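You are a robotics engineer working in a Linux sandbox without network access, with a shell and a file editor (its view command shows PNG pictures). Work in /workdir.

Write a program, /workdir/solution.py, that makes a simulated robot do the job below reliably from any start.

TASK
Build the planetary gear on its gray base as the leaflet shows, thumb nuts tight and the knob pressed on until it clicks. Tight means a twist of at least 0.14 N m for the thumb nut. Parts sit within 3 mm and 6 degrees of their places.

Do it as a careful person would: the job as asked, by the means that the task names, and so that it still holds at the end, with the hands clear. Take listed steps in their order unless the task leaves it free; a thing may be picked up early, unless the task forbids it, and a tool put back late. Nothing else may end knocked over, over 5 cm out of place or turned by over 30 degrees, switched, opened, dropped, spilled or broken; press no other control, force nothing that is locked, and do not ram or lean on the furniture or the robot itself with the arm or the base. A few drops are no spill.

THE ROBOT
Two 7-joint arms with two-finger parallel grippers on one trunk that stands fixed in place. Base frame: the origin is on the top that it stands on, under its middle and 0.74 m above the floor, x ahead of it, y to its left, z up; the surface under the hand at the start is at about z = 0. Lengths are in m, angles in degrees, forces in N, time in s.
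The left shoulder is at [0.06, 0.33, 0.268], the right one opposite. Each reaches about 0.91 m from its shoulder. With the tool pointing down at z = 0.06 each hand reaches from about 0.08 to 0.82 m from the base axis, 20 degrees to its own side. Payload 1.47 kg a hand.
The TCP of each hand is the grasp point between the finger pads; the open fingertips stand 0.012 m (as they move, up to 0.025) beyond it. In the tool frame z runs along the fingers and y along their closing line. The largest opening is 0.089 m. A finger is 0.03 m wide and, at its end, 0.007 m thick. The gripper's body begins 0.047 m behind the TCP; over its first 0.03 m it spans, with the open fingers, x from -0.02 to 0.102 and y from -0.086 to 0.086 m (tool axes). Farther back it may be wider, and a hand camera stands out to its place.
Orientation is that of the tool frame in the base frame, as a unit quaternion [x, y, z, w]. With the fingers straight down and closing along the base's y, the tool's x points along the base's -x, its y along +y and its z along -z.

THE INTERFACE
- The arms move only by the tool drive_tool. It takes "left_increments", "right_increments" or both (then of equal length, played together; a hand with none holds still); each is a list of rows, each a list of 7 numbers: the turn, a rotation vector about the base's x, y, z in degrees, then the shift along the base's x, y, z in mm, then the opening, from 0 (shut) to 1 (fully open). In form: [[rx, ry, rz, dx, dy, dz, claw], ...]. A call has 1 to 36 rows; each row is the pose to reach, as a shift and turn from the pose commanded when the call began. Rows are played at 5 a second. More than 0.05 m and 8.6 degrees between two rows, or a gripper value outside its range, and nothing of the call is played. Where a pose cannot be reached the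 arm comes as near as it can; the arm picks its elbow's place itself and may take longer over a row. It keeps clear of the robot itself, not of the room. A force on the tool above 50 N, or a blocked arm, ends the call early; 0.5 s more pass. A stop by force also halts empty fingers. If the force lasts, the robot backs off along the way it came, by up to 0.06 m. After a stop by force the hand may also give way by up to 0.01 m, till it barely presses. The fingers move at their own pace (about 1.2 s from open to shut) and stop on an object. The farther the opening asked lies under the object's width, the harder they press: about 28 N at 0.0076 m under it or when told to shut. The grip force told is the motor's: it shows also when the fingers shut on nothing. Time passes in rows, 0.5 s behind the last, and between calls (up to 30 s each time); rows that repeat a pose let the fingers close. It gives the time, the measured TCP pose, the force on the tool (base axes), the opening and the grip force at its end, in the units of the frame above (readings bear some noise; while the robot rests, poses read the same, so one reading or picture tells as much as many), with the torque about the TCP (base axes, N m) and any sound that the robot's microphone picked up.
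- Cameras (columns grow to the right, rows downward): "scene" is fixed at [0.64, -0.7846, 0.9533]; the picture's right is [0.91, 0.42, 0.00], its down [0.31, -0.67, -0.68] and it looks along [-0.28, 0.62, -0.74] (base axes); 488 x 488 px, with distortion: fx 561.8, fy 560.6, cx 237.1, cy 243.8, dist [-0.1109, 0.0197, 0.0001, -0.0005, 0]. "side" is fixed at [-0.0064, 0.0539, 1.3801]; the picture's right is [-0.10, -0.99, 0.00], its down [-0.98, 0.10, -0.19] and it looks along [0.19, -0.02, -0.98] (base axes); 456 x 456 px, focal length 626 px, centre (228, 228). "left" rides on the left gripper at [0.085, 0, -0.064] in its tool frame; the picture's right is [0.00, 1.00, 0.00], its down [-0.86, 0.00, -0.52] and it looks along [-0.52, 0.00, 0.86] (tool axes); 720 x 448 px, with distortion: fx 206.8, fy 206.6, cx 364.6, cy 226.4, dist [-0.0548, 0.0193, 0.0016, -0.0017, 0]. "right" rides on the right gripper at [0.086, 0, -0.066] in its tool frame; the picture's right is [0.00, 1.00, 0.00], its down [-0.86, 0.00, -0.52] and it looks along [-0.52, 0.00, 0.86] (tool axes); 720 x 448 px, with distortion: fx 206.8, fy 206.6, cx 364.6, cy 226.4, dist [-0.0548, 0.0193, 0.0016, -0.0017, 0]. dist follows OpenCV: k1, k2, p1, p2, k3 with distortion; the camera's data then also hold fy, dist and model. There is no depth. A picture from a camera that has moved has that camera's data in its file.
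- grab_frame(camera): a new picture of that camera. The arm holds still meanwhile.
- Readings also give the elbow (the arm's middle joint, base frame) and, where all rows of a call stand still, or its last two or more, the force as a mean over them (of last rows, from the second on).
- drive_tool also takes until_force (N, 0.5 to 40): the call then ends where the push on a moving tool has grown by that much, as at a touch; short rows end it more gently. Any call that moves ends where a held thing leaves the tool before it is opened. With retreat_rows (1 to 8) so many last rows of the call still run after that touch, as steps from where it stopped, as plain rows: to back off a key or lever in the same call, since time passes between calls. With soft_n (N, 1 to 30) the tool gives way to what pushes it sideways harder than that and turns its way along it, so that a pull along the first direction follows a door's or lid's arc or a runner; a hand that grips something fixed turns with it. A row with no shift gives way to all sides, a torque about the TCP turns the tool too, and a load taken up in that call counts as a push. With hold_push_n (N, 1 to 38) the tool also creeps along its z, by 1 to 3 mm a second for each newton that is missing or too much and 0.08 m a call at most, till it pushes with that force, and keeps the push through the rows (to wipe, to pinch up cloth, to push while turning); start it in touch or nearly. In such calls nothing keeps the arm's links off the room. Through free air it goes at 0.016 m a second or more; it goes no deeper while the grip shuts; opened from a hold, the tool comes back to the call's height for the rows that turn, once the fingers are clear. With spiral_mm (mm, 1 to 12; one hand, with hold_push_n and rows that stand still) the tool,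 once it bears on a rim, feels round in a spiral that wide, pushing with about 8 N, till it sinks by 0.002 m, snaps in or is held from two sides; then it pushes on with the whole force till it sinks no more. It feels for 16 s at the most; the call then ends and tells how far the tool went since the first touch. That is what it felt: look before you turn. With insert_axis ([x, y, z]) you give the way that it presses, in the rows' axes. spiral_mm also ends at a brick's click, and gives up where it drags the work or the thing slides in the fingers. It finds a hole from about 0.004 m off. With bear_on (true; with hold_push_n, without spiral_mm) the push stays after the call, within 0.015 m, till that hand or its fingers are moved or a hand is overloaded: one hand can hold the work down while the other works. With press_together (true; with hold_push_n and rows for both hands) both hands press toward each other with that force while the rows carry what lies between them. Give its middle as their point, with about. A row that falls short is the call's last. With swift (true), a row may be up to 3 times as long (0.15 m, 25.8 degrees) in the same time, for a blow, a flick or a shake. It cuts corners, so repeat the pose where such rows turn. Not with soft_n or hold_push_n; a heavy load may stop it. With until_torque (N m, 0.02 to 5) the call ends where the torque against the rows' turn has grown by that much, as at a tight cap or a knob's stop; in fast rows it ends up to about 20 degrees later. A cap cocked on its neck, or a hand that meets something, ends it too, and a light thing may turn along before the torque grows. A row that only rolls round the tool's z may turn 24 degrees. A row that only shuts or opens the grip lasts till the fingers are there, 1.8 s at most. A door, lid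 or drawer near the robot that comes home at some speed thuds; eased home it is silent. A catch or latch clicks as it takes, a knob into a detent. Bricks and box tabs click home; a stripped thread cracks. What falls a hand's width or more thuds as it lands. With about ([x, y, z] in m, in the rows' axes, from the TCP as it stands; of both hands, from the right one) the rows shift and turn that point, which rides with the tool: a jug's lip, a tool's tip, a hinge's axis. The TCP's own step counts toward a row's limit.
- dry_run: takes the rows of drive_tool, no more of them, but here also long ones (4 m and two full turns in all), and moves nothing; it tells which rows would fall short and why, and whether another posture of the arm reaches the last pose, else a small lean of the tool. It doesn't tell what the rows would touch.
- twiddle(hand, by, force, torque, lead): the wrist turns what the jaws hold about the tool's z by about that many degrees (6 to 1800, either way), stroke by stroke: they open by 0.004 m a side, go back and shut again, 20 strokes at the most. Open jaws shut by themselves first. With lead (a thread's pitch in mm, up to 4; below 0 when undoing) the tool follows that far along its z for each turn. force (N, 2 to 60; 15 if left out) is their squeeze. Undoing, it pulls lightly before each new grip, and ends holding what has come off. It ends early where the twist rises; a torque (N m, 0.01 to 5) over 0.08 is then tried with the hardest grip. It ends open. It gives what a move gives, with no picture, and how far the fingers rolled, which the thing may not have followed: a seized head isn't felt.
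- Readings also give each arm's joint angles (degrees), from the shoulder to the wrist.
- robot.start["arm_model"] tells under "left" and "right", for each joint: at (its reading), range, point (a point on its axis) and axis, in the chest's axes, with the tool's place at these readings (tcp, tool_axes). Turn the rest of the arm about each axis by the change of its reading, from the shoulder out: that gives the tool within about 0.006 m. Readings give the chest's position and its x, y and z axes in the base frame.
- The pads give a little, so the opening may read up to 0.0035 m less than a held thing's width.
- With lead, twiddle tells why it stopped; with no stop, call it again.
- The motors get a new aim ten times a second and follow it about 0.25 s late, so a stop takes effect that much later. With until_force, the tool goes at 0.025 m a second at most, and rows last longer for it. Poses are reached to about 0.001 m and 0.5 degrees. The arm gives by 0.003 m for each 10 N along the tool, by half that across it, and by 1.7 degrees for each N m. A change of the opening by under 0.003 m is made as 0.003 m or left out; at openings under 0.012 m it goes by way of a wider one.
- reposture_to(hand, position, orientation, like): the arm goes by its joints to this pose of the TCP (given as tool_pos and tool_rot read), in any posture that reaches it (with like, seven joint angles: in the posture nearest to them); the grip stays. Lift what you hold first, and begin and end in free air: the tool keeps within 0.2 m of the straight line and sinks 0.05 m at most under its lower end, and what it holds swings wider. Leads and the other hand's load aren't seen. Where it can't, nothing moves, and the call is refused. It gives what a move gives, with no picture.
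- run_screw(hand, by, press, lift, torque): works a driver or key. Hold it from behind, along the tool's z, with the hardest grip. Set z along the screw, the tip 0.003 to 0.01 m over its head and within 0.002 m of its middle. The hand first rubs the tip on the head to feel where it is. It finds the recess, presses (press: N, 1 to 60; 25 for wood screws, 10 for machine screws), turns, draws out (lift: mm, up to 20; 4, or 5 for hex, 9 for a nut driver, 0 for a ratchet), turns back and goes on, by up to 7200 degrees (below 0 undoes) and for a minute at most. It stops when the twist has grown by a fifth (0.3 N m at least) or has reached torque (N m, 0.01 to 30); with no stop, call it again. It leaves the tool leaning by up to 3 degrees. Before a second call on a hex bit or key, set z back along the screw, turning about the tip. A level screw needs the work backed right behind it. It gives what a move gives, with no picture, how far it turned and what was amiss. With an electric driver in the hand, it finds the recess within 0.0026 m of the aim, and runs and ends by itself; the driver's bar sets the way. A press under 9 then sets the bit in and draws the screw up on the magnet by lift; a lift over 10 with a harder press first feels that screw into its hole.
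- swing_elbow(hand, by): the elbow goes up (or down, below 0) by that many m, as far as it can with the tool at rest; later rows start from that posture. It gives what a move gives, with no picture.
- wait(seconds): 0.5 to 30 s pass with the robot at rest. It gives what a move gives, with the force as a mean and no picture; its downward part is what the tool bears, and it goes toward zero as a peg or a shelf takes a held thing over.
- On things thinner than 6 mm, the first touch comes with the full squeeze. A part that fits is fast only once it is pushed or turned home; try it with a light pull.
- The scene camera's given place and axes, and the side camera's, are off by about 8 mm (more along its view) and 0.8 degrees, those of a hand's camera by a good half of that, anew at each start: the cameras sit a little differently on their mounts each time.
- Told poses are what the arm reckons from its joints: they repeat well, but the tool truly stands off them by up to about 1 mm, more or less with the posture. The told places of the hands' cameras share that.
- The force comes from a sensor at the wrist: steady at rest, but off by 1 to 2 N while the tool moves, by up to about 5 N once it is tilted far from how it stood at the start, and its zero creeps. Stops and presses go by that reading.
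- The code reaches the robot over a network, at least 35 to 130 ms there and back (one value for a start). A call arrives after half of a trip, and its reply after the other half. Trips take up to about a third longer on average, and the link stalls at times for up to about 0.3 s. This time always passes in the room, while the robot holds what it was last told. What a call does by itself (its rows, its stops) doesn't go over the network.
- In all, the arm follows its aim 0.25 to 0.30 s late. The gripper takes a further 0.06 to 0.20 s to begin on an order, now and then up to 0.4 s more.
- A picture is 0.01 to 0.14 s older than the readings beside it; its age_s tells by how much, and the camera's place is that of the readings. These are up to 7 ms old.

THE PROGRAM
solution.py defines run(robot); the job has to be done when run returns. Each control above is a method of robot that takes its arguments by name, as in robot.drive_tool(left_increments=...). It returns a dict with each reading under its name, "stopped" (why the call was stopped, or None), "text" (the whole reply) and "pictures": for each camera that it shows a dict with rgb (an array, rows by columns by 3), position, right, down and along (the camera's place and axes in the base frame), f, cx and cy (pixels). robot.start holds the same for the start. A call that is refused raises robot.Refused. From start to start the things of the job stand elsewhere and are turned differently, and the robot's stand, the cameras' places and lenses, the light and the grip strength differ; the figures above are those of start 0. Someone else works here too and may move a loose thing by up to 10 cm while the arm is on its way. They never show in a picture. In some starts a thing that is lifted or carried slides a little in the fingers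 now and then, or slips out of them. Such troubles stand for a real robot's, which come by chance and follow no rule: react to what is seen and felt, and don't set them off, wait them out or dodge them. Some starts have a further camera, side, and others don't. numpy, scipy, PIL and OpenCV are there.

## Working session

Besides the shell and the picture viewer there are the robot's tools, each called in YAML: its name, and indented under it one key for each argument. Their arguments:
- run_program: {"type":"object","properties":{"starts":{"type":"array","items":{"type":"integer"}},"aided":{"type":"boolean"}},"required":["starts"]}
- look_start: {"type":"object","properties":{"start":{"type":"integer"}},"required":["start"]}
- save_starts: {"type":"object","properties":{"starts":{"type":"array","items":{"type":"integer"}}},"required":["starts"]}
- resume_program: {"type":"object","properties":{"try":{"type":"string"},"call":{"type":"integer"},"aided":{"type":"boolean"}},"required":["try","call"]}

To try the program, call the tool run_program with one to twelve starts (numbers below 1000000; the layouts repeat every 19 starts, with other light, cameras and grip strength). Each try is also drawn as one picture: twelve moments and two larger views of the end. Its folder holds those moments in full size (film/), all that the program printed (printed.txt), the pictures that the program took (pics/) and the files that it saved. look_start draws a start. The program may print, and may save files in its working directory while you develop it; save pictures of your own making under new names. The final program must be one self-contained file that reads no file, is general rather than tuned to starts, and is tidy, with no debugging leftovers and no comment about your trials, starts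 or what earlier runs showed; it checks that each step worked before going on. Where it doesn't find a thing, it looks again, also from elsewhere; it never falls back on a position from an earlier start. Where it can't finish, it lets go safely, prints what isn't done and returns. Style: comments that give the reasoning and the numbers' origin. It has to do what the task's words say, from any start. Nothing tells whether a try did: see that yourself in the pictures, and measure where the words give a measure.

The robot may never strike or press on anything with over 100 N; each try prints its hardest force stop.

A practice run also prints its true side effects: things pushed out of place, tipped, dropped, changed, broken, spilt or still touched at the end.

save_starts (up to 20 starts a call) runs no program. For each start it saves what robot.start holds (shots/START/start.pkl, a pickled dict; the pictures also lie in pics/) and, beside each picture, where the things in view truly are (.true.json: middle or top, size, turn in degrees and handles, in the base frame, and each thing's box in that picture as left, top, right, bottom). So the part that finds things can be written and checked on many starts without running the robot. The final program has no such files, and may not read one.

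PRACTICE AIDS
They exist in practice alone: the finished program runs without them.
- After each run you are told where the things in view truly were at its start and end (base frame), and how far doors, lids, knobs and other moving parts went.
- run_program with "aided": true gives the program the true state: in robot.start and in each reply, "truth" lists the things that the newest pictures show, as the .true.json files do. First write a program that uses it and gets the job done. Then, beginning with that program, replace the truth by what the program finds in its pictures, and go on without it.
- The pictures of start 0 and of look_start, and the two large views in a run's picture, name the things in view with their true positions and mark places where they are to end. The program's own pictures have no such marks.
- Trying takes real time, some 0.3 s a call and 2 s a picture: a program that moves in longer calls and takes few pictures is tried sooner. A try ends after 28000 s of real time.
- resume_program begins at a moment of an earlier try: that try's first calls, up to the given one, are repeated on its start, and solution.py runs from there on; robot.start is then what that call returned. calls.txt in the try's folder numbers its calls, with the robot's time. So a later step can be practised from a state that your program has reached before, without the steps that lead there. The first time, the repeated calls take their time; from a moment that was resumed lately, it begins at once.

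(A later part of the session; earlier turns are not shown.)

View /workdir/runs/052_start119/film.png

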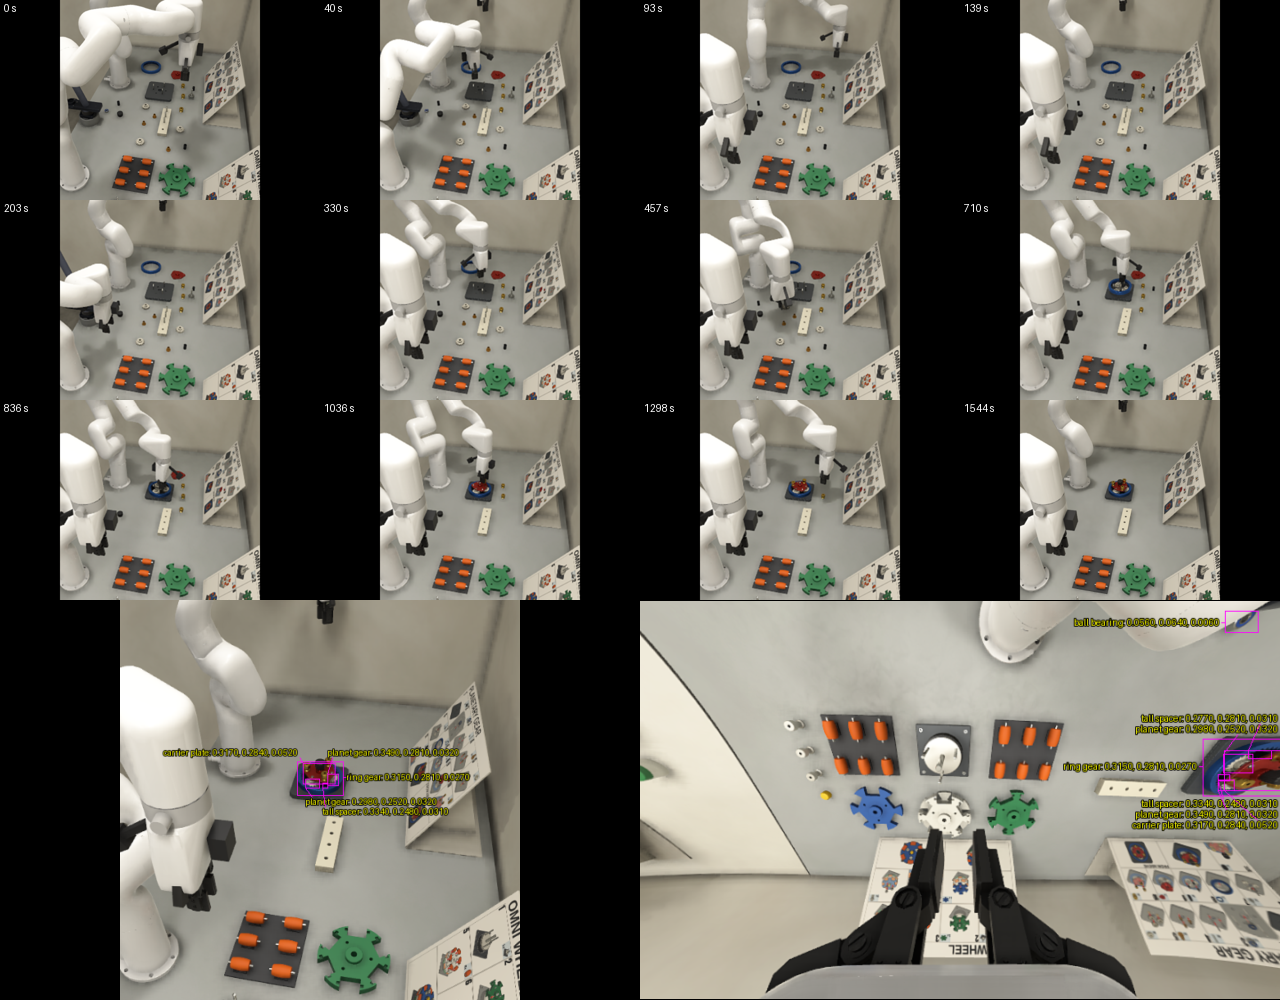

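View /workdir/runs/052_start128/film.png

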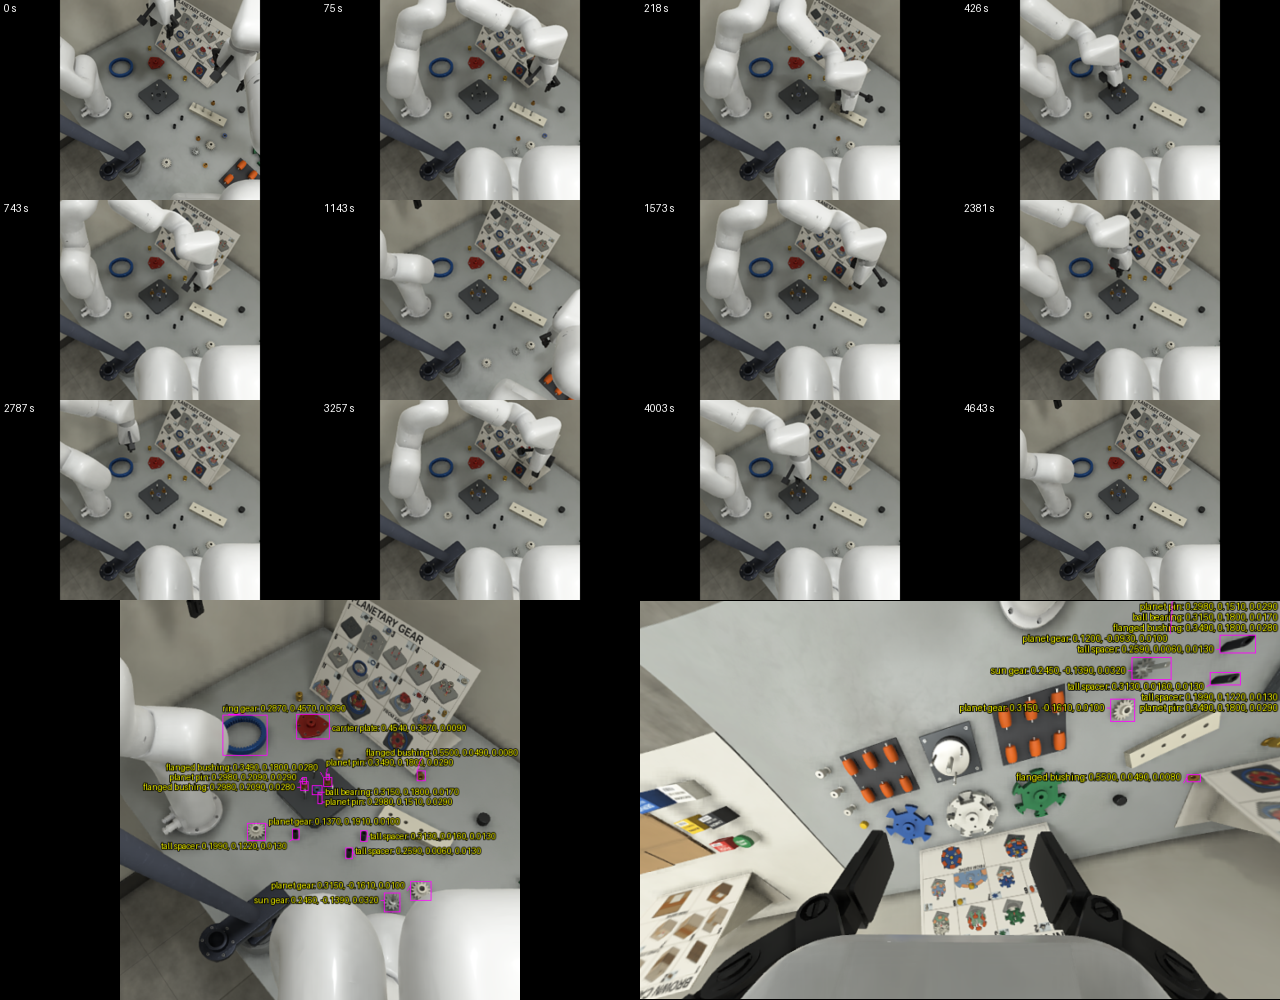

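```bash
cd /workdir; cat tmp/devrun.py; cat mk.sh; cat sg.sh; cat ev.sh; ls runs/052_start119/pics | wc -l;  ls runs/052_start128/pics | wc -l
```

```text
import builtins, traceback, pickle, time
def print(*a): log('##', *a); _P.append(' '.join(map(str, a))[:90])
_P = []
_TN = {'bearing':'ball bearing','pin':'planet pin','bushing':'flanged bushing','planet gear':'planet gear','spacer':'tall spacer','sun gear':'sun gear','ring gear':'ring gear','carrier':'carrier plate','thumb nut':'thumb nut','knob':'hand knob'}
def _true(robot, thing):
    T = [t for t in (robot.truth or []) if t['name'] == _TN[thing.shape.name]]
    if not T: return ''
    t = min(T, key=lambda t: np.linalg.norm(t['centre'] - thing.middle))
    return 'TRUE %s yaw %.0f tilt %.0f' % (_f(np.array(t['centre']) - thing.middle), wrap(t['yaw'] - thing.yaw, thing.shape.period) if thing.shape.lobes else 0, t['tilt'])
def _wrap(name, after):
    f = getattr(Builder, name)
    def g(self, *a):
        pre = a[0].load if name == 'inspect' else None; t0 = time.process_time()
        r = f(self, *a); self.dt = time.process_time() - t0; after(self, r, pre, *a); return r
    setattr(Builder, name, g)
_wrap('inspect', lambda s, r, pre, arm: log('#H', pre.shape.name[:4], 'pic', s.robot.pics, 'took', _f(arm.load.pos - pre.pos), _true(s.robot, pre)))
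_wrap('check', lambda s, r, pre, seat, view: log('#C', seat.shape.name[:4], 'pic', s.robot.pics, '%s m%.2f ok' % (_f(r.pos - seat.pos), r.merit) if r else 'NOT', _true(s.robot, seat)))
def _srch(s, r, pre, shape, xy, arm, views, *g):
    log('#S', shape.name[:4], 'pic', s.robot.pics, 'at', _f(xy, 1000, 0), '%d views %.0fs' % (len(views), s.dt), r and '%s tilt %.0f m%.2f %s' % (_f(r.middle), math.degrees(math.acos(np.clip(r.axis[2], -1, 1))), r.merit, _true(s.robot, r)))
    pickle.dump(dict(shape=shape.name, xy=xy, n=len(views), pic=s.robot.pics, mount=arm.mount, side=arm.side, truth=s.robot.truth, base=(arm.base.pos, arm.base.yaw), gap=arm.gap,
        things=[(t.shape.name, t.pos, t.rot.as_quat()) for t in s.things], seated=[(t.shape.name, t.pos, t.rot.as_quat()) for t in s.seated]), open('search%03d.pkl' % s.robot.pics, 'wb'))
_wrap('search', _srch)
_wrap('base_stands', lambda s, r, pre, arm, view: log('#B', r))
_wrap('follow_base', lambda s, r, pre: log('#B now', _f(s.left.base.pos), '%.2f' % s.left.base.yaw))
def _prep(s, r, pre):
    log('#B start', _f(s.left.base.pos), '%.2f' % s.left.base.yaw)
    pickle.dump({a.side: (a.mount, a.base.pos, a.base.yaw) for a in s.arms}, open('cal.pkl', 'wb'))
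_wrap('prepare', _prep)
_take = Builder.take
def _tk(self, thing):
    log('#F', thing.shape.name, ' '.join('%s%s%.0f' % (t.shape.name[:3], _f(t.pos[:2], 1000, 0), t.merit * 100) for t in [thing] + [t for t in self.things if t is not thing and (t.shape is thing.shape or not self.seated)]))
    return _take(self, thing)
Builder.take = _tk
_run = run
def run(robot):
    robot = Proxy(robot)
    try: _run(robot)
    except Exception: log(traceback.format_exc()); _P.append(traceback.format_exc()[-150:])
    builtins.print('\n'.join(_P[-6:]))
# usage: mk.sh extra.py  -> solution.py = program + dev tail + extra
cd /workdir; cat src/*.py devtail.py "$@" > solution.py; python3 -m py_compile solution.py
# usage: sg.sh RUNDIR PATTERN NTH N -> compact lines from the NTH match on
awk -v p="$2" -v k="$3" '$0~p{n++} n>=k{print}' /workdir/runs/$1/log.txt | grep -v 'pic#' | grep -vE 'repo .* 1(39|40|49|50)\.[0-9]\]|dry every' | sed -E "s/ T\[[^]]*\]//; s/STOP the force.*as was as/STOP/; s/.until_force.: /uf/; s/\[\('head.*//; s/hold_push_n.*spiral_mm/spiral/; s/, .insert_axis.*-1\]\}//" | cut -c1-125 | head -$4
# usage: ev.sh RUNDIR -> events, runs of searches cut short
grep -E '^#(D|S|#)|NOT|^Trace|Error|False$' /workdir/runs/$1/log.txt | sed -E 's/^## The //; s/ views/v/; s/ yaw [-0-9]+ tilt/ t/; s/ pic [0-9]+ at \[[^]]*\]//' | cut -c1-100 | awk '/^#S/{n++; if(n>2) next} !/^#S/{n=0} {print}' | head -${2:-30}
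376
2012
```

```bash
cd /workdir; sh mk.sh tmp/devrun.py; cat tmp/first.py; cat tmp/drops.py | head -60; cat tmp/p.py; cat devtail.py
```

```text
del LEAFLET[1:]
# ---- harness: induced drops ----
_bring = Builder.bring
_S = {'rng': None, 'done': set()}
def _br(self, arm, pos, rots):
    if _S['rng'] is None: _S['rng'] = np.random.default_rng(int(abs(self.left.mount[0]) * 1e8))
    rng = _S['rng']; step = len(self.seated)
    to_seat = np.linalg.norm(pos[:2] - self.base) < 0.06
    if not to_seat or step in _S['done']: return _bring(self, arm, pos, rots)
    _S['done'].add(step)
    if rng.random() > DROP_P.get(arm.held.shape, DROP_P[None]): return _bring(self, arm, pos, rots)
    mode = rng.choice(['table', 'table', 'near', 'over', 'low']); shape = arm.held.shape
    start = arm.aim.copy(); v = np.zeros(3)
    if mode == 'table': v = unit(at(pos - start, 0.0)) * 0.04
    else:
        rot = _bring(self, arm, pos, rots)
        if rot is None: return rot
        if mode == 'low': self.lower(arm, at(pos, HANDLING[shape].entry + 20 * MM), rot)
        if mode == 'near':
            d = unit(at(start - pos, 0.0)); arm.drive(arm.aim + d * 0.08); v = -d * 0.02
    log('#D', shape.name, mode, _f(arm.pos))
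    g = (arm.gap + 0.012) / FULL_GAP
    rows = [[0, 0, 0, *map(float, v * k * 1000), 0.0 if k < 1 else g] for k in range(1, 4)] + [[0, 0, 0, *map(float, v * 3000), 0.0]] * 4
    r = self.robot.drive_tool(**{arm.side + '_increments': rows}); arm.aim = arm.aim + 3 * v
    arm.finish(r, True); arm.drive(gap=0.0)
    log('#D not lost?', arm.gap)
    return _bring(self, arm, pos, rots)
Builder.bring = _br
DROP_P = {None: 0.08, SUN: 0.5, CARRIER: 0.8, RING: 0.8, KNOB: 0.6, NUT: 0.25, SPACER: 0.15}

# ======== development only ========
_LOG = open('log.txt', 'w')
def log(*a): _LOG.write(' '.join(map(str, a)) + '\n'); _LOG.flush()
def _f(v, s=1000, n=1): return '[' + ' '.join('%.*f' % (n, x * s) for x in v) + ']'
class Proxy:
    def __init__(s, r): s.r = r; s.start = r.start; s.Refused = r.Refused; s.n = 0; s.last = r.start; s.pics = 0; s.truth = None
    def __getattr__(s, name):
        def call(**kw):
            try: r = getattr(s.r, name)(**kw)
            except s.Refused as e:
                log('   REFUSED', name, str(e)[:90], kw.get('hand'), _f(kw.get('position', []))); raise
            if name == 'dry_run':
                log('   dry', r['text'][:200].replace('\n', ' ')); return r
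            s.n += 1
            if name == 'grab_frame':
                s.pics += 1; s.truth = r.get('truth'); log('%4d pic#%d %s' % (s.n, s.pics, kw['camera'])); return r
            s.last = r
            d = kw.get('hand') or ('left' if 'left_increments' in kw else 'right' if 'right_increments' in kw else 'left')
            ex = [(k, v) for k, v in r.items() if not (k.startswith(('left', 'right', 'chest', 'hardest', 'stops so', 'stopped')) or k in ('t', 'text', 'pictures', 'truth'))]
            o = {k: v for k, v in kw.items() if k not in ('hand', 'left_increments', 'right_increments', 'position', 'orientation', 'like')}
            R = Rotation.from_quat(r[d + '_tool_rot'])
            log('%4d %s %s %.0f' % (s.n, name[:4], d[0], r['t']), _f(r[d + '_tool_pos']), 'y%.1f' % wrap(bearing_of(R.apply([0, 1, 0])) - 90), 'F' + _f(r[d + '_ft_force'], 1), 'T' + _f(r[d + '_ft_torque'], 1, 2), 'g%.1f' % (r[d + '_finger_gap'] * 1000), o or '', ('STOP ' + r['stopped'].split('): ')[-1][:50]) if r['stopped'] else '', ex or '')
            return r
        return call
```

```bash
cd /workdir; cat src/e_shape.py
```

```text
# ---------------------------------------------------------------------------------------------
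# The parts' shapes
# ---------------------------------------------------------------------------------------------

class Tier:
    """An upright prism between two heights, in mm.

    It is round, or has so many lobes, given as (angle, radius) from the middle of a lobe to the
    middle of the gap beside it.
    """

    def __init__(self, low, high, outline, lobes=0):
        self.low, self.high, self.lobes = low * MM, high * MM, lobes
        if lobes:
            half = np.array(outline, float)
            one = np.r_[half[:0:-1] * [-1, 1], half[:-1]]
            corners = np.concatenate([polar(one[:, 1], one[:, 0] + k * 360 / lobes) for k in range(lobes)])
        else:
            corners = polar(outline, np.arange(0, 360, 2))
        self.corners = np.r_[corners, corners[:1]] * MM
        self.lengths = np.r_[0, np.cumsum(np.linalg.norm(np.diff(self.corners, axis=0), axis=1))]
        xy = self.along(np.linspace(0, self.lengths[-1], 4000))
        self.radii = np.interp(np.arange(1441) / 4 - 180, np.degrees(np.arctan2(xy[:, 1], xy[:, 0])),
                               np.hypot(*xy.T), period=360)
        self.radius = self.radii.max()
        self.toothed = lobes >= 12 and np.ptp(self.radii) > 3 * MM
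        # From this slant of the sight on, its sides show as two straight lines; those of a plate never do.
        self.flanks_show = 1.4 if lobes >= 12 else math.inf if lobes else 0.15

    def along(self, lengths):
        """The points so far along its outline."""
        return np.stack([np.interp(lengths, self.lengths, c) for c in self.corners.T], -1)

    def edges(self, eye, spacing, hollow):
        """Its rims and the upright lines that show to an eye, as (points, tangents)."""
        count = round(self.lengths[-1] / spacing)
        lengths = (np.arange(count) + 0.5) * self.lengths[-1] / count
        xy, ahead = self.along(lengths), self.along(lengths + 0.2 * MM) - self.along(lengths - 0.2 * MM)
        away, z = np.hypot(*eye[:2]), np.arange(self.low + spacing / 2, self.high, spacing)
        sideways = away / max(abs(eye[2] - self.high), MM)
        # The far rim of teeth lies in their shade and hardly shows.
        levels = (self.low, self.high) if self.lobes < 12 else (self.high if eye[2] > self.low else self.low,)
        lines = []
        if self.toothed:    # seen from the side, teeth show by their tips and not by their rims
            levels = levels if sideways < 2 else ()
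            lines = np.arange(self.lobes) * 360 / self.lobes if sideways > 1.4 and not hollow else []
        elif not hollow and away > 2 * self.radius and sideways > self.flanks_show:     # where the sight grazes it
            lines = bearing_of(eye) + np.array([-1, 1]) * math.degrees(math.acos(self.radius / away))
        return ([(at(xy, level), at(unit(ahead), 0.0)) for level in levels]
                + [(at(polar(self.radius, angle + 0 * z), z), np.tile(Z, (len(z), 1))) for angle in lines])

    def holds(self, radius, angle, z, margin):
        """Which points lie within it, when it is grown by a margin."""
        edge = self.radii[(angle * 4 + 720.5).astype(int)] if self.lobes else self.radius
        return (radius < edge + margin) & (z > self.low - margin) & (z < self.high + margin)


def teeth(count, *flank):
    """A gear's outline for Tier, from the (radius, half width) of a tooth at its tip down to its root."""
    corners = [(math.degrees(math.asin(width / radius)), radius) for radius, width in flank]
    return [(0, flank[0][0]), *corners, (180 / count, flank[-1][0])], count


class Shape:
    """A kind of part, standing upright on its own origin.

    hollows are cut out of the tiers; marks are further circles (x, y, z, radius) that show on it.
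    paint is a circle (radius, z) on which its colour shows, and colour the bounds of that colour
    against the table's, as (light, red, blue) in View.tone.
    """

    def __init__(self, name, paint, colour, tiers, hollows=(), marks=()):
        self.name, self.tiers, self.hollows, self.colour = name, tiers, hollows, np.array(colour).T
        self.radius, self.height = max(t.radius for t in tiers), max(t.high for t in tiers)
        self.lobes = max(t.lobes for t in [*tiers, *hollows])
        self.period = 360 / (self.lobes or 1)
        self.spacing = float(np.clip(self.radius / 20, 0.8 * MM, 2 * MM))
        self.marks = [circle(r * MM, z * MM, round(6.3 * r * MM / self.spacing), np.array([x, y]) * MM)
                      for x, y, z, r in marks]
        self.paint = circle(paint[0] * MM, paint[1] * MM, 9)[0]
        # Discs (x, y, z, radius) that enclose it, for keeping the hand clear of it.
        self.posts = np.array([(0, 0, z, t.radius) for t in tiers
                               for z in np.linspace(t.low, t.high, 2 + int((t.high - t.low) / (12 * MM)))])
        grid = np.mgrid[-1:1:14j, -1:1:14j, 0.05:0.95:8j].reshape(3, -1).T * [self.radius, self.radius, self.height]
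        self.flesh = grid[self.solid(grid)]     # points spread through it
        self.drawn = {}

    def solid(self, points):
        """Which points lie within the part."""
        x, y, z = np.moveaxis(points, -1, 0)
        where = np.hypot(x, y), np.degrees(np.arctan2(y, x)), z
        return (np.any([t.holds(*where, -0.1 * MM) for t in self.tiers], 0)
                & ~np.any([t.holds(*where, 0.1 * MM) for t in self.hollows], 0))

    def edges(self, eye):
        """Points and tangents of the edges that an eye sees, all in the part's own frame."""
        edges = [edge for t in [*self.tiers, *self.hollows] for edge in t.edges(eye, self.spacing, t in self.hollows)]
        points, tangents = map(np.concatenate, zip(*edges, *self.marks))
        steps = np.r_[0.8 * MM, np.arange(2 * MM, 20 * MM + 1.2 * self.height, 2 * MM)]
        seen = ~self.solid(points[:, None] + unit(eye - points)[:, None] * steps[:, None]).any(1)
        return points[seen], tangents[seen]

    def sketches(self, sights):
        """48 of the edge points that show from far off, with their tangents, for some directions of sight.

        Like directions share one sketch, so which one belongs to each sight is given as well.
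        """
        rough = np.round(sights * 4)
        codes, first, which = np.unique(rough @ [81, 9, 1], return_index=True, return_inverse=True)
        for code, sight in zip(codes, rough[first]):
            if code not in self.drawn:
                edges = np.array(self.edges(unit(sight) * 0.25 + Z * self.height / 2))
                self.drawn[code] = edges[:, np.linspace(0, edges.shape[1] - 1, 48).astype(int)]
        return np.array([self.drawn[code] for code in codes]), which

    def depth(self, rot):
        """How far the part, turned so, reaches below its origin."""
        up = rot.apply(Z)[2]
        return max(t.radius * math.sqrt(max(1 - up * up, 0)) - z * up for t in self.tiers for z in (t.low, t.high))


def ring_of(radius, first, z, size):
    """Three holes on a circle, as marks for Shape."""
    return [(*polar(radius / MM, first + k * 120), z, size) for k in range(3)]


# The sizes are measured in pictures and by the fingers' opening; the tooth counts are the leaflet's.
# The bounds of the colours are wide, since the light and each camera's colour cast differ.
STEEL, IVORY = [(-1.2, 1), (-0.08, 0.08), (-0.16, 0.16)], [(-0.7, 0.7), (-0.03, 0.09), (-0.2, 0.02)]
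BLACK, BRASS = [(-2.5, -0.3), (-0.1, 0.1), (-0.12, 0.2)], [(-1.6, 0.8), (-0.05, 0.45), (-1.3, -0.22)]
BEARING = Shape("bearing", (7.7, 11), [(-1.5, 0.4), (-0.4, 0.02), (0.1, 0.9)],
                [Tier(0, 11, 11)], [Tier(0, 11, 4)], [(0, 0, 11, 9), (0, 0, 11, 6.2)])
PIN = Shape("pin", (2, 46), STEEL, [Tier(0, 46, 4)])
BUSHING = Shape("bushing", (8, 4), BRASS, [Tier(0, 4, 10), Tier(4, 20, 6)], [Tier(0, 20, 4)])
PLANET = Shape("planet gear", (13, 12), IVORY,
               [Tier(0, 12, *teeth(15, (20.6, 0.55), (18.75, 1.45), (17, 1.9), (15.7, 1.9))), Tier(12, 20, 10)],
               [Tier(0, 20, 6.25)])
SUN = Shape("sun gear", (10, 22), STEEL,
            [Tier(0, 10, 4), Tier(10, 22, *teeth(12, (16.9, 0.55), (15, 1.45), (13.3, 1.9), (11.9, 1.9))),
             Tier(22, 30, 8), Tier(30, 64, 4)])
RING = Shape("ring gear", (61, 18), [(-1.5, 0.3), (-0.7, -0.3), (0.5, 1.0)], [Tier(0, 18, 66)],
             [Tier(0, 16, *teeth(42, (54.8, 0.8), (52.5, 1.9), (50.4, 3.0))), Tier(16, 18, 56)])
SPACER = Shape("spacer", (5, 26), BLACK, [Tier(0, 26, 6.9)], [Tier(0, 26, 3.1)])
CARRIER = Shape("carrier", (27, 6), [(-1.7, 0.3), (0.6, 1.4), (-1.0, -0.3)],
                [Tier(0, 6, [(0, 41.9), (3, 41.8), (56, 48.9), (60, 49.1)], 3), Tier(6, 17, 13)], [Tier(0, 17, 4.5)],
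                ring_of(PIN_CIRCLE, 0, 6, 4.5) + ring_of(STUD_CIRCLE, 60, 6, 3.5))
NUT = Shape("thumb nut", (7, 22), BRASS, [Tier(0, 3, 9.5), Tier(3, 11, 5.2), Tier(11, 22, 10.4)], [Tier(0, 22, 2.8)])
KNOB = Shape("knob", (10, 22), BLACK, [Tier(0, 6, 10.7), Tier(6, 22, [(0, 14.8), (3, 14.7), (12, 14.1), (15, 14)], 12)])
RACK_HOLES = (-14.4, 25.6, 65.6, -60.1)     # the last one has no pin
RACK_PINS = np.array([[x, 0, 6] for x in RACK_HOLES[:3]]) * MM
RACK = Shape("rack", (13, 20.5), [(-0.6, 0.7), (0.01, 0.08), (-0.2, -0.045)],
             [Tier(0, 20.5, [(0, 87.7), (14.08, 90.42), (90, 22)], 2)], marks=[(x, 0, 20.5, 4.2) for x in RACK_HOLES])
BASE = Shape("base", (0, 18), STEEL, [Tier(0, 18, [(0, 75), (40, 97.9), (45, 97.5)], 4)])
STUD = Shape("stud", (2, 39), STEEL, [Tier(0, 39, 2.9)])
RING.posts = np.c_[polar(58, np.arange(0, 360, 10)), [(18, 8.5)] * 36] * MM
RACK.posts = np.array([(x, 0, 20.5, 22.5) for x in range(-66, 67, 12)]
                      + [(x, y, 20.5, 10) for x in (-80, 80) for y in (-14, 14)]) * MM
BASE.posts = np.array([(0, 0, 18, 66)] + [(x, y, 18, 16) for x in range(-60, 61, 12) for y in range(-60, 61, 12)
                                          if 60 in (abs(x), abs(y))]) * MM

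KINDS = [BEARING, BUSHING, PLANET, SUN, RING, SPACER, CARRIER, NUT, KNOB, RACK]     # pins are found by their rack
EITHER_WAY = (BEARING, PIN, SPACER)     # both ends of these are alike
# The tilts of its axis at which a part can rest on the table, from its sizes.
RESTS = {BEARING: (0, 90), PIN: (0, 90), BUSHING: (0, 104, 180), PLANET: (0, 90, 143, 180), SUN: (0, 38, 107),
         RING: (0,), SPACER: (0, 90), CARRIER: (0,), NUT: (0, 86, 180), KNOB: (0, 90, 180)}
# Below these scores an outline is taken for chance. Teeth and bare steel show less clearly than the rest.
LEAST_MERIT = {BEARING: 0.37, PIN: 0.2, BUSHING: 0.38, PLANET: 0.32, SUN: 0.32, RING: 0.33, SPACER: 0.5,
               CARRIER: 0.38, NUT: 0.46, KNOB: 0.48, RACK: 0.55}
FAINT = 0.6     # this share of the least score will do for a part that is expected at a place


class Thing:
    """A part with its pose: the middle of its underside, and its turn. It stands among others that may hide it."""

    def __init__(self, shape, pos, rot, among=()):
        self.shape, self.pos, self.rot, self.among = shape, np.array(pos, float), rot, among
        self.merit = 0.0        # how well its edges showed
        self.rank = 1.0         # how far it is believed against another claim to its spot
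        self.hole = None        # for a pin in the rack, which hole it is in

    @property
    def yaw(self):
        return bearing_of(self.rot.apply(X))

    @property
    def axis(self):
        return self.rot.apply(Z)

    @property
    def middle(self):
        return self.pos + self.axis * self.shape.height / 2

    @property
    def tilt(self):
        return math.degrees(math.acos(np.clip(self.axis[2], -1, 1)))

    @property
    def bottom(self):
        return self.pos[2] - self.shape.depth(self.rot)

    @property
    def stands(self):
        """Whether it stands upright on the table."""
        return self.axis[2] > 0.9999 and abs(self.pos[2]) < MM

    def moved(self, by=0.0):
        return Thing(self.shape, self.pos + by, self.rot, self.among)

    def within(self, pos, rot):
        """The same part in the frame that has this pose."""
        return Thing(self.shape, rot.inv().apply(self.pos - pos), rot.inv() * self.rot)

    def out_of(self, pos, rot):
        """The same part, so far given in the frame that has this pose, in the outer frame."""
        return Thing(self.shape, pos + rot.apply(self.pos), rot * self.rot)

    def posts(self):
        """Upright cylinders (x, y, radius, top) that enclose it."""
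        points = self.pos + self.rot.apply(self.shape.posts[:, :3])
        radii = self.shape.posts[:, 3]
        return np.c_[points[:, :2], radii, points[:, 2] + radii * np.linalg.norm(self.axis[:2])]

    def sunk(self, others):
        """The largest share of its bulk, or of another's, that would take up the same room."""
        near = [other for other in others
                if np.linalg.norm(other.middle - self.middle) < other.shape.radius + self.shape.radius + 50 * MM]
        return max((b.shape.solid(b.rot.inv().apply(a.pos + a.rot.apply(a.shape.flesh) - b.pos)).mean()
                    for other in near for a, b in ((self, other), (other, self))), default=0.0)

    def hides(self, points, eye):
        """Which points it hides from an eye."""
        sights = points[:, None] + unit(eye - points)[:, None] * np.arange(1, 90, 2)[:, None] * MM - self.pos
        sights = sights @ self.rot.as_matrix()
        inside = (np.abs(sights[..., :2]) < self.shape.radius).all(-1) & (sights[..., 2] < self.shape.height)
        inside[inside] = self.shape.solid(sights[inside])
        return inside.any(1)

    def edges(self, view):
        """Its edges that show in a picture: points, their pixels, the normals there, and their share of all."""
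        points, tangents = self.shape.edges(self.rot.inv().apply(view.place - self.pos))
        points = self.pos + self.rot.apply(points)
        uv, normals = view.normals(points, self.rot.apply(tangents))
        seen = view.shows(uv)
        for other in self.among:
            if np.linalg.norm(other.pos - self.pos) < other.shape.radius + self.shape.radius + 60 * MM:
                seen[seen] = ~other.hides(points[seen], view.place)
        return points[seen], uv[seen], normals[seen], seen.mean()

    def fit(self, views, freedoms, reaches=(2.5, 1.5, 1.2)):
        """Moves the part so that its edges meet those of the pictures, and scores the match.

        freedoms are the motions allowed, as rows of a shift and a turn (rad) about the part's
        origin; the length of each says how far off the pose may be that way. reaches are the
        distances, in pixels, over which an edge is sought in each round.
        """
        freedoms, moved = np.array(freedoms), np.zeros(len(freedoms))
        for reach in reaches:
            slopes, misses = [np.zeros((0, len(freedoms)))], [np.zeros(0)]
            for view in views:
                points, uv, normals, _ = self.edges(view)
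                if len(uv):
                    edge, met = view.snap(uv, normals, reach)
                    met &= view.agreement(edge, normals) > 0.2
                    shifts = freedoms[:, None, :3] + np.cross(freedoms[:, None, 3:], points - self.pos)
                    slopes.append(((view.project(points + 0.01 * shifts) - uv) * normals).sum(2).T[met] * 100)
                    misses.append(((edge - uv) * normals).sum(1)[met])
            slopes, misses, step = np.concatenate(slopes), np.concatenate(misses), 0 * moved
            for scale in (reach, reach / 2, reach / 3):     # stray edges count for less and less
                weighted = slopes.T / (1 + ((slopes @ step - misses) / scale) ** 2)
                step = np.linalg.solve(weighted @ slopes + np.eye(len(step)), weighted @ misses - moved)
            moved += step
            self.pos = self.pos + (step @ freedoms)[:3]
            self.rot = Rotation.from_rotvec((step @ freedoms)[3:]) * self.rot
        self.merit = self.score(views)
        return self

    def score(self, views):
        """From 0 on bare ground to 1 where every edge shows."""
        if self.shape is PIN and self.tilt > 45:
            return self.streak(views)
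        total, count = 0.0, 5
        for view in views:
            _, uv, normals, _ = self.edges(view)
            if len(uv):
                edge, met = view.snap(uv, normals, 1.2)
                nearness = np.exp(-((edge - uv) ** 2).sum(1))
                total += (met * nearness * np.maximum(view.agreement(edge, normals), 0)).sum()
                count += len(uv)
        return float(total / count)

    def stands_out(self, views):
        """How much denser unexplained edges lie within its outline than round it; about 0.5 for a lone part."""
        scores = []
        for view in views:
            inside = np.zeros_like(view.clear)
            for tier in self.shape.tiers:
                points = self.pos + self.rot.apply(np.r_[at(tier.corners, tier.low), at(tier.corners, tier.high)])
                cv2.fillConvexPoly(inside, cv2.convexHull(np.round(view.project(points)).astype(np.int32)), 1)
            inside, rim, around = (cv2.dilate(inside, np.ones((size, size))) > 0 for size in (3, 7, 25))
            if (inside & view.open).sum() > 30:
                scores.append(view.sharp[inside & view.open].mean() - 2 * view.sharp[around & ~rim].mean())
        return float(sum(scores) / max(len(scores), len(views) / 2))

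    def streak(self, views):
        """The score of a lying pin, which shows less by its outline than by the gleam along it.

        Unlike the edge of some larger thing, that ends with the pin, and the ground is the same on both sides.
        """
        along = np.r_[np.linspace(2, 44, 12), np.linspace(50, 66, 5), np.linspace(-20, -4, 5)] * MM
        scores = []
        for view in views:
            uv, normals = view.normals(self.pos + along[:, None] * self.axis, self.axis)
            across = normals * view.focal[0] * MM / np.linalg.norm(self.middle - view.place)
            lines = np.max([view.agreement(uv + k * across, normals) for k in np.linspace(-3.5, 3.5, 7)], 0)
            step = np.abs(sample(view.tone, uv + 7 * across) - sample(view.tone, uv - 7 * across)).sum(1)
            if view.shows(uv[:12]).mean() > 0.7:
                beyond = max(lines[12:17].mean(), lines[17:].mean())
                scores.append(lines[:12].mean() - beyond - 0.8 * np.median(step[:12]))
        return float(sum(scores) / max(len(scores), len(views) / 2))


def overlap(one, other):
    """Whether two things claim the same spot of the table."""
    a, b = one.posts(), other.posts()
    return (np.linalg.norm(a[:, None, :2] - b[:, :2], axis=2) < 0.7 * (a[:, None, 2] + b[:, 2])).any()


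def alike(one, other):
    return np.linalg.norm(one.middle - other.middle) < 4 * MM and one.axis @ other.axis > 0.97


# ---------------------------------------------------------------------------------------------
# Finding parts in pictures
# ---------------------------------------------------------------------------------------------

def shift(direction, size):
    """A freedom for Thing.fit: a shift of about this size."""
    return np.r_[np.asarray(direction, float) * size, 0, 0, 0]


def turn(axis, angle):
    """A freedom for Thing.fit: a turn by about this angle."""
    return np.r_[0, 0, 0, np.asarray(axis, float) * math.radians(angle)]


STEEPEST = 1.2      # tangent of the most slanting sight at which a part is still told well
WIDE = (4, 3, 2, 1.5, 1.2)      # reaches for the fit of a pose that is only roughly known
ON_A_LEVEL = [shift(X, 3 * MM), shift(Y, 3 * MM), turn(Z, 5)]
ANYHOW = [shift(axis, 3 * MM) for axis in (X, Y, Z)] + [turn(axis, 8) for axis in (X, Y, Z)]


def spins(shape):
    """A part's turns about its axis, in steps that move its outline by about 2 mm, 4 mm for the largest."""
    steps = math.ceil(math.radians(shape.period) * min(shape.radius, 40 * MM) / (2 * MM)) if shape.lobes else 1
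    return [spin(k * shape.period / steps) for k in range(steps)]


def candidates(view, shape, rots, level, allowed, most=8):
    """Searches a picture for parts of one kind, turned in one of the ways rots, that rest at this level.

    All rots have the same tilt. allowed tells which places for a part's middle count.
    """
    stride = 4 if shape is RACK else 2
    half = Z * shape.height / 2
    pixels = np.argwhere(view.clear[::stride, ::stride])[:, ::-1] * stride
    middles = view.cast(pixels, level + shape.depth(rots[0]) + rots[0].apply(half)[2])
    sights = unit(view.place - middles)
    keep = (sights[:, 2] > math.cos(math.atan(STEEPEST))) & allowed(middles)
    # Most of the picture is ruled out by having no edges of the part's colour nearby.
    size = 2 * round(view.focal[0] * shape.radius / view.place[2]) + 7
    keep &= sample(cv2.blur(np.float32(view.coloured(shape.colour) * view.busy), (size, size)), pixels) > 0.05
    middles, sights = middles[keep], sights[keep]
    best, which = np.zeros(len(middles)), np.zeros(len(middles), int)
    for k, rot in enumerate(rots):
        if k == 0 or (rot.apply(Z) - rots[k - 1].apply(Z)).any():
            uv = view.project(middles[:, None] + rot.apply(shape.paint - half))
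            likely = np.flatnonzero(view.painted(uv, shape.colour) & (sample(view.busy, uv).mean(1) > 0.5))
        if len(likely):
            sketches, kind = shape.sketches(sights[likely] @ rot.as_matrix())
            sketches, places = sketches @ rot.as_matrix().T, likely
            for step in (6, 2, 1):      # a few of the points are enough to rule out most places
                points, tangents = sketches[:, :, step // 2::step][kind].transpose(1, 0, 2, 3)
                origins = middles[places, None] - rot.apply(half)
                scores = view.agreement(*view.normals(origins + points, tangents)).mean(1)
                good = scores > 0.25 - 0.02 * (step - 1)
                places, kind, scores = places[good], kind[good], scores[good]
            which[places[scores > best[places]]] = k
            best[places] = np.maximum(best[places], scores)
    found = []
    while len(found) < most and best.max(initial=0) > 0.25:
        i = best.argmax()
        found.append(Thing(shape, middles[i] - rots[which[i]].apply(half), rots[which[i]]))
        found[-1].merit = best[i]
        best[np.linalg.norm(middles - middles[i], axis=1) < min(shape.radius, 20 * MM)] = 0
    return found


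def tilted(shape, tilt):
    """All turns of a part whose axis is tilted so far, in steps that move its outline by about 3 mm."""
    size = max(shape.height, 2 * min(shape.radius, 20 * MM))
    count = max(1, round(math.sin(math.radians(tilt)) * math.pi * size / (3 * MM)))
    turns = spins(shape) if tilt < 30 or tilt > 150 else [spin(shape.period / 2)]    # on its side it rests on two teeth
    return [Rotation.from_euler("ZY", [360 * k / count, tilt], degrees=True) * rot
            for k in range(count) for rot in turns]


def triangulate(thing, seer, views):
    """Slides a part along one view's line of sight to where the others agree best."""
    if thing.shape is PIN and thing.tilt > 45:      # its outline is too faint for that
        thing.merit = thing.streak(views)
        return thing
    sight = seer.place - thing.middle
    shifts = np.outer(np.arange(-30, 31, 2) * MM, sight / sight[2])
    scores = np.zeros(len(shifts))
    for view in views:
        sketch = thing.shape.sketches(thing.rot.inv().apply(unit(view.place - thing.middle))[None])[0][0]
        points, tangents = sketch @ thing.rot.as_matrix().T
        uv, normals = view.normals(thing.pos + shifts[:, None] + points, tangents)
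        scores += (view.agreement(uv, normals) * view.shows(uv)).mean(1) / len(views)
    scores[thing.bottom + shifts[:, 2] < -4 * MM] = -1
    thing.pos, thing.merit = thing.pos + shifts[scores.argmax()], scores.max()
    return thing


def by_colour(shape, views, allowed):
    """Rough poses of the ring or the carrier, however they lie: each is the only thing of its colour.

    In every picture their outer rims have to lie on that colour, and near where it ends. Poses are
    drawn at random, each time round the best of the last draw, till they do.
    """
    misses, middles = [], []
    for view in views:
        patch = cv2.morphologyEx(np.uint8(view.coloured(shape.colour)), cv2.MORPH_OPEN, np.ones((3, 3)))
        patch = cv2.morphologyEx(patch, cv2.MORPH_CLOSE, np.ones((15, 15)))     # over the carrier's holes
        outside, inside = (cv2.distanceTransform(side, cv2.DIST_L2, 3) for side in (1 - patch, patch))
        misses.append((np.minimum(outside + 0.5 * inside, 30) - 3) * view.clear)    # hidden counts as 3 pixels off
        if (patch * view.clear).any():
            places = view.cast(np.argwhere(patch * view.clear)[::5, ::-1], 35 * MM)
            middles += list(places[allowed(places)])
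    tier, random, found = shape.tiers[0], np.random.default_rng(0), []
    outline = tier.along(np.linspace(0, tier.lengths[-1], 30, endpoint=False))
    rims = np.r_[at(outline, tier.low), at(outline, tier.high)]
    for yaw in (0, 30, 60, 90) if len(middles) > 200 else ():
        mean, spread = np.r_[np.mean(middles, 0), 0, 0, yaw], np.array([20 * MM] * 3 + [12] * 3)
        for _ in range(30):
            poses = mean + spread * random.normal(size=(150, 6))
            rots = Rotation.from_rotvec(at(poses[:, 3:5], 0.0), degrees=True) * spin(poses[:, 5:])
            points = poses[:, None, :3] + rims @ rots.as_matrix().transpose(0, 2, 1)
            best = np.argsort(sum(sample(miss, view.project(points)).sum(1) for view, miss in zip(views, misses)))[:15]
            mean, spread = poses[best].mean(0), 0.6 * spread + 0.4 * poses[best].std(0)
        found.append(Thing(shape, poses[best[0], :3], rots[best[0]]))
    return found


def settled(rough, views, known):
    """Fits a part to the pictures, and marks down a pose that it couldn't keep among the known things."""
    shape, rough.among = rough.shape, known
    fits = [rough.moved().fit(views, ANYHOW, WIDE)]
    fits[0].merit -= 0.04 if fits[0].moved(-Z * 5 * MM).sunk(known) > 0 else 0.25     # it has to rest on something
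    rest = min(RESTS[shape], key=lambda tilt: abs(tilt - rough.tilt))
    if abs(rest - rough.tilt) < 20 and rough.bottom < 10 * MM:
        tip = Rotation.from_rotvec(unit(np.cross(Z, rough.axis)) * (rest - rough.tilt), degrees=True)
        lying = Thing(shape, rough.pos, tip * rough.rot, known)
        lying.pos += rough.middle - lying.middle
        lying.pos[2] -= lying.bottom
        fits.append(lying.fit(views, ON_A_LEVEL + [turn(lying.axis, 5)] * (0 < rest < 180), WIDE))
    for fit in fits:    # a fit is good to some 2.5 mm in height
        fit.merit -= 2 * fit.moved(Z * 2.5 * MM).sunk(known)
    return max(fits, key=lambda fit: fit.merit)
```

run_program:
  starts: [119,128]
  aided: true

```text
start 119: the program ran to its end; ended at 1340 s after 558 calls; force stops 0; side effects: none; picture: runs/053_start119/film.png
truly, at the start (base frame, m): ball bearing middle [0.064, 0.073, 0.006], turned -24.0 degrees; planet pin middle [0.379, 0.111, 0.029], turned -90.0 degrees; flanged bushing middle [0.321, 0.078, 0.01], turned 19.0 degrees; planet gear middle [0.262, 0.142, 0.01], turned 41.0 degrees; tall spacer middle [0.505, 0.335, 0.013], turned -178.0 degrees; planet pin middle [0.379, 0.071, 0.029], turned -90.0 degrees; flanged bushing middle [0.421, -0.118, 0.01], turned 167.0 degrees; planet gear middle [0.286, -0.099, 0.01], turned -35.0 degrees; tall spacer middle [0.111, 0.135, 0.013], turned -108.0 degrees; planet pin middle [0.379, 0.031, 0.029], turned -90.0 degrees; flanged bushing middle [0.278, 0.019, 0.01], turned -56.0 degrees; planet gear middle [0.46, 0.009, 0.01], turned -155.0 degrees; tall spacer middle [0.494, -0.097, 0.013], turned 135.0 degrees; sun gear middle [0.496, 0.262, 0.032], turned 91.0 degrees; ring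 gear middle [0.215, 0.519, 0.009], turned 77.0 degrees; carrier plate middle [0.394, 0.472, 0.009], turned -143.0 degrees
truly, at the end (base frame, m): ball bearing middle [0.315, 0.28, 0.017], turned 117.0 degrees; planet pin middle [0.298, 0.251, 0.029], turned -80.0 degrees; flanged bushing middle [0.298, 0.252, 0.028], turned 54.0 degrees; planet gear middle [0.298, 0.252, 0.032], turned 72.0 degrees; tall spacer middle [0.334, 0.247, 0.031], turned 118.0 degrees; planet pin middle [0.298, 0.31, 0.029], turned -38.0 degrees; flanged bushing middle [0.349, 0.28, 0.028], turned 158.0 degrees; planet gear middle [0.349, 0.281, 0.032], turned -22.0 degrees; tall spacer middle [0.277, 0.281, 0.031], turned -110.0 degrees; planet pin middle [0.349, 0.28, 0.029], turned -136.0 degrees; flanged bushing middle [0.298, 0.31, 0.028], turned -1.0 degrees; planet gear middle [0.298, 0.31, 0.032], turned -119.0 degrees; tall spacer middle [0.334, 0.313, 0.031], turned -165.0 degrees; sun gear middle [0.315, 0.281, 0.044], turned 89.0 degrees; ring gear middle [0.315, 0.281, 0.027], turned 9.0 degrees; carrier plate middle [0.317, 0.284, 0.052], turned 150.0 degrees
The bearing: it slipped out of the fingers.
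The planetary gear is built.

start 128: the program ran to its end; ended at 1436 s after 575 calls; force stops 0; side effects: none; picture: runs/053_start128/film.png
truly, at the start (base frame, m): ball bearing middle [0.397, -0.173, 0.006], turned -159.0 degrees; planet pin middle [0.398, 0.012, 0.029], turned -73.0 degrees; flanged bushing middle [0.3, -0.103, 0.01], turned -180.0 degrees; planet gear middle [0.137, 0.191, 0.01], turned -114.0 degrees; tall spacer middle [0.313, 0.016, 0.013], turned 130.0 degrees; planet pin middle [0.41, -0.026, 0.029], turned -73.0 degrees; flanged bushing middle [0.235, -0.206, 0.01], turned 81.0 degrees; planet gear middle [0.315, -0.161, 0.01], turned 109.0 degrees; tall spacer middle [0.199, 0.122, 0.013], turned 59.0 degrees; planet pin middle [0.421, -0.064, 0.029], turned -73.0 degrees; flanged bushing middle [0.49, -0.023, 0.01], turned 91.0 degrees; planet gear middle [0.12, -0.093, 0.01], turned 141.0 degrees; tall spacer middle [0.259, 0.006, 0.013], turned 149.0 degrees; sun gear middle [0.245, -0.139, 0.032], turned 85.0 degrees; ring gear middle [0.287, 0.457, 0.009], turned 151.0 degrees; carrier plate middle [0.454, 0.367, 0.009], turned 174.0 degrees
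truly, at the end (base frame, m): ball bearing middle [0.315, 0.181, 0.017], turned -167.0 degrees; planet pin middle [0.298, 0.151, 0.029], turned -62.0 degrees; flanged bushing middle [0.298, 0.151, 0.028], turned -121.0 degrees; planet gear middle [0.348, 0.18, 0.032], turned -125.0 degrees; tall spacer middle [0.334, 0.147, 0.031], turned 136.0 degrees; planet pin middle [0.298, 0.21, 0.029], turned 1.0 degrees; flanged bushing middle [0.349, 0.18, 0.028], turned 89.0 degrees; planet gear middle [0.298, 0.209, 0.032], turned 166.0 degrees; planet pin middle [0.349, 0.18, 0.029], turned -120.0 degrees; flanged bushing middle [0.298, 0.21, 0.028], turned 136.0 degrees; planet gear middle [0.298, 0.152, 0.032], turned 164.0 degrees; tall spacer middle [0.277, 0.181, 0.031], turned 174.0 degrees; sun gear middle [0.315, 0.181, 0.044], turned 125.0 degrees; ring gear middle [0.314, 0.18, 0.027], turned 67.0 degrees; carrier plate middle [0.317, 0.184, 0.052], turned 150.0 degrees; thumb nut middle [0.334, 0.213, 0.061], turned 128.0 degrees
The planet gear: it slipped out of the fingers.
The planetary gear is built.
```

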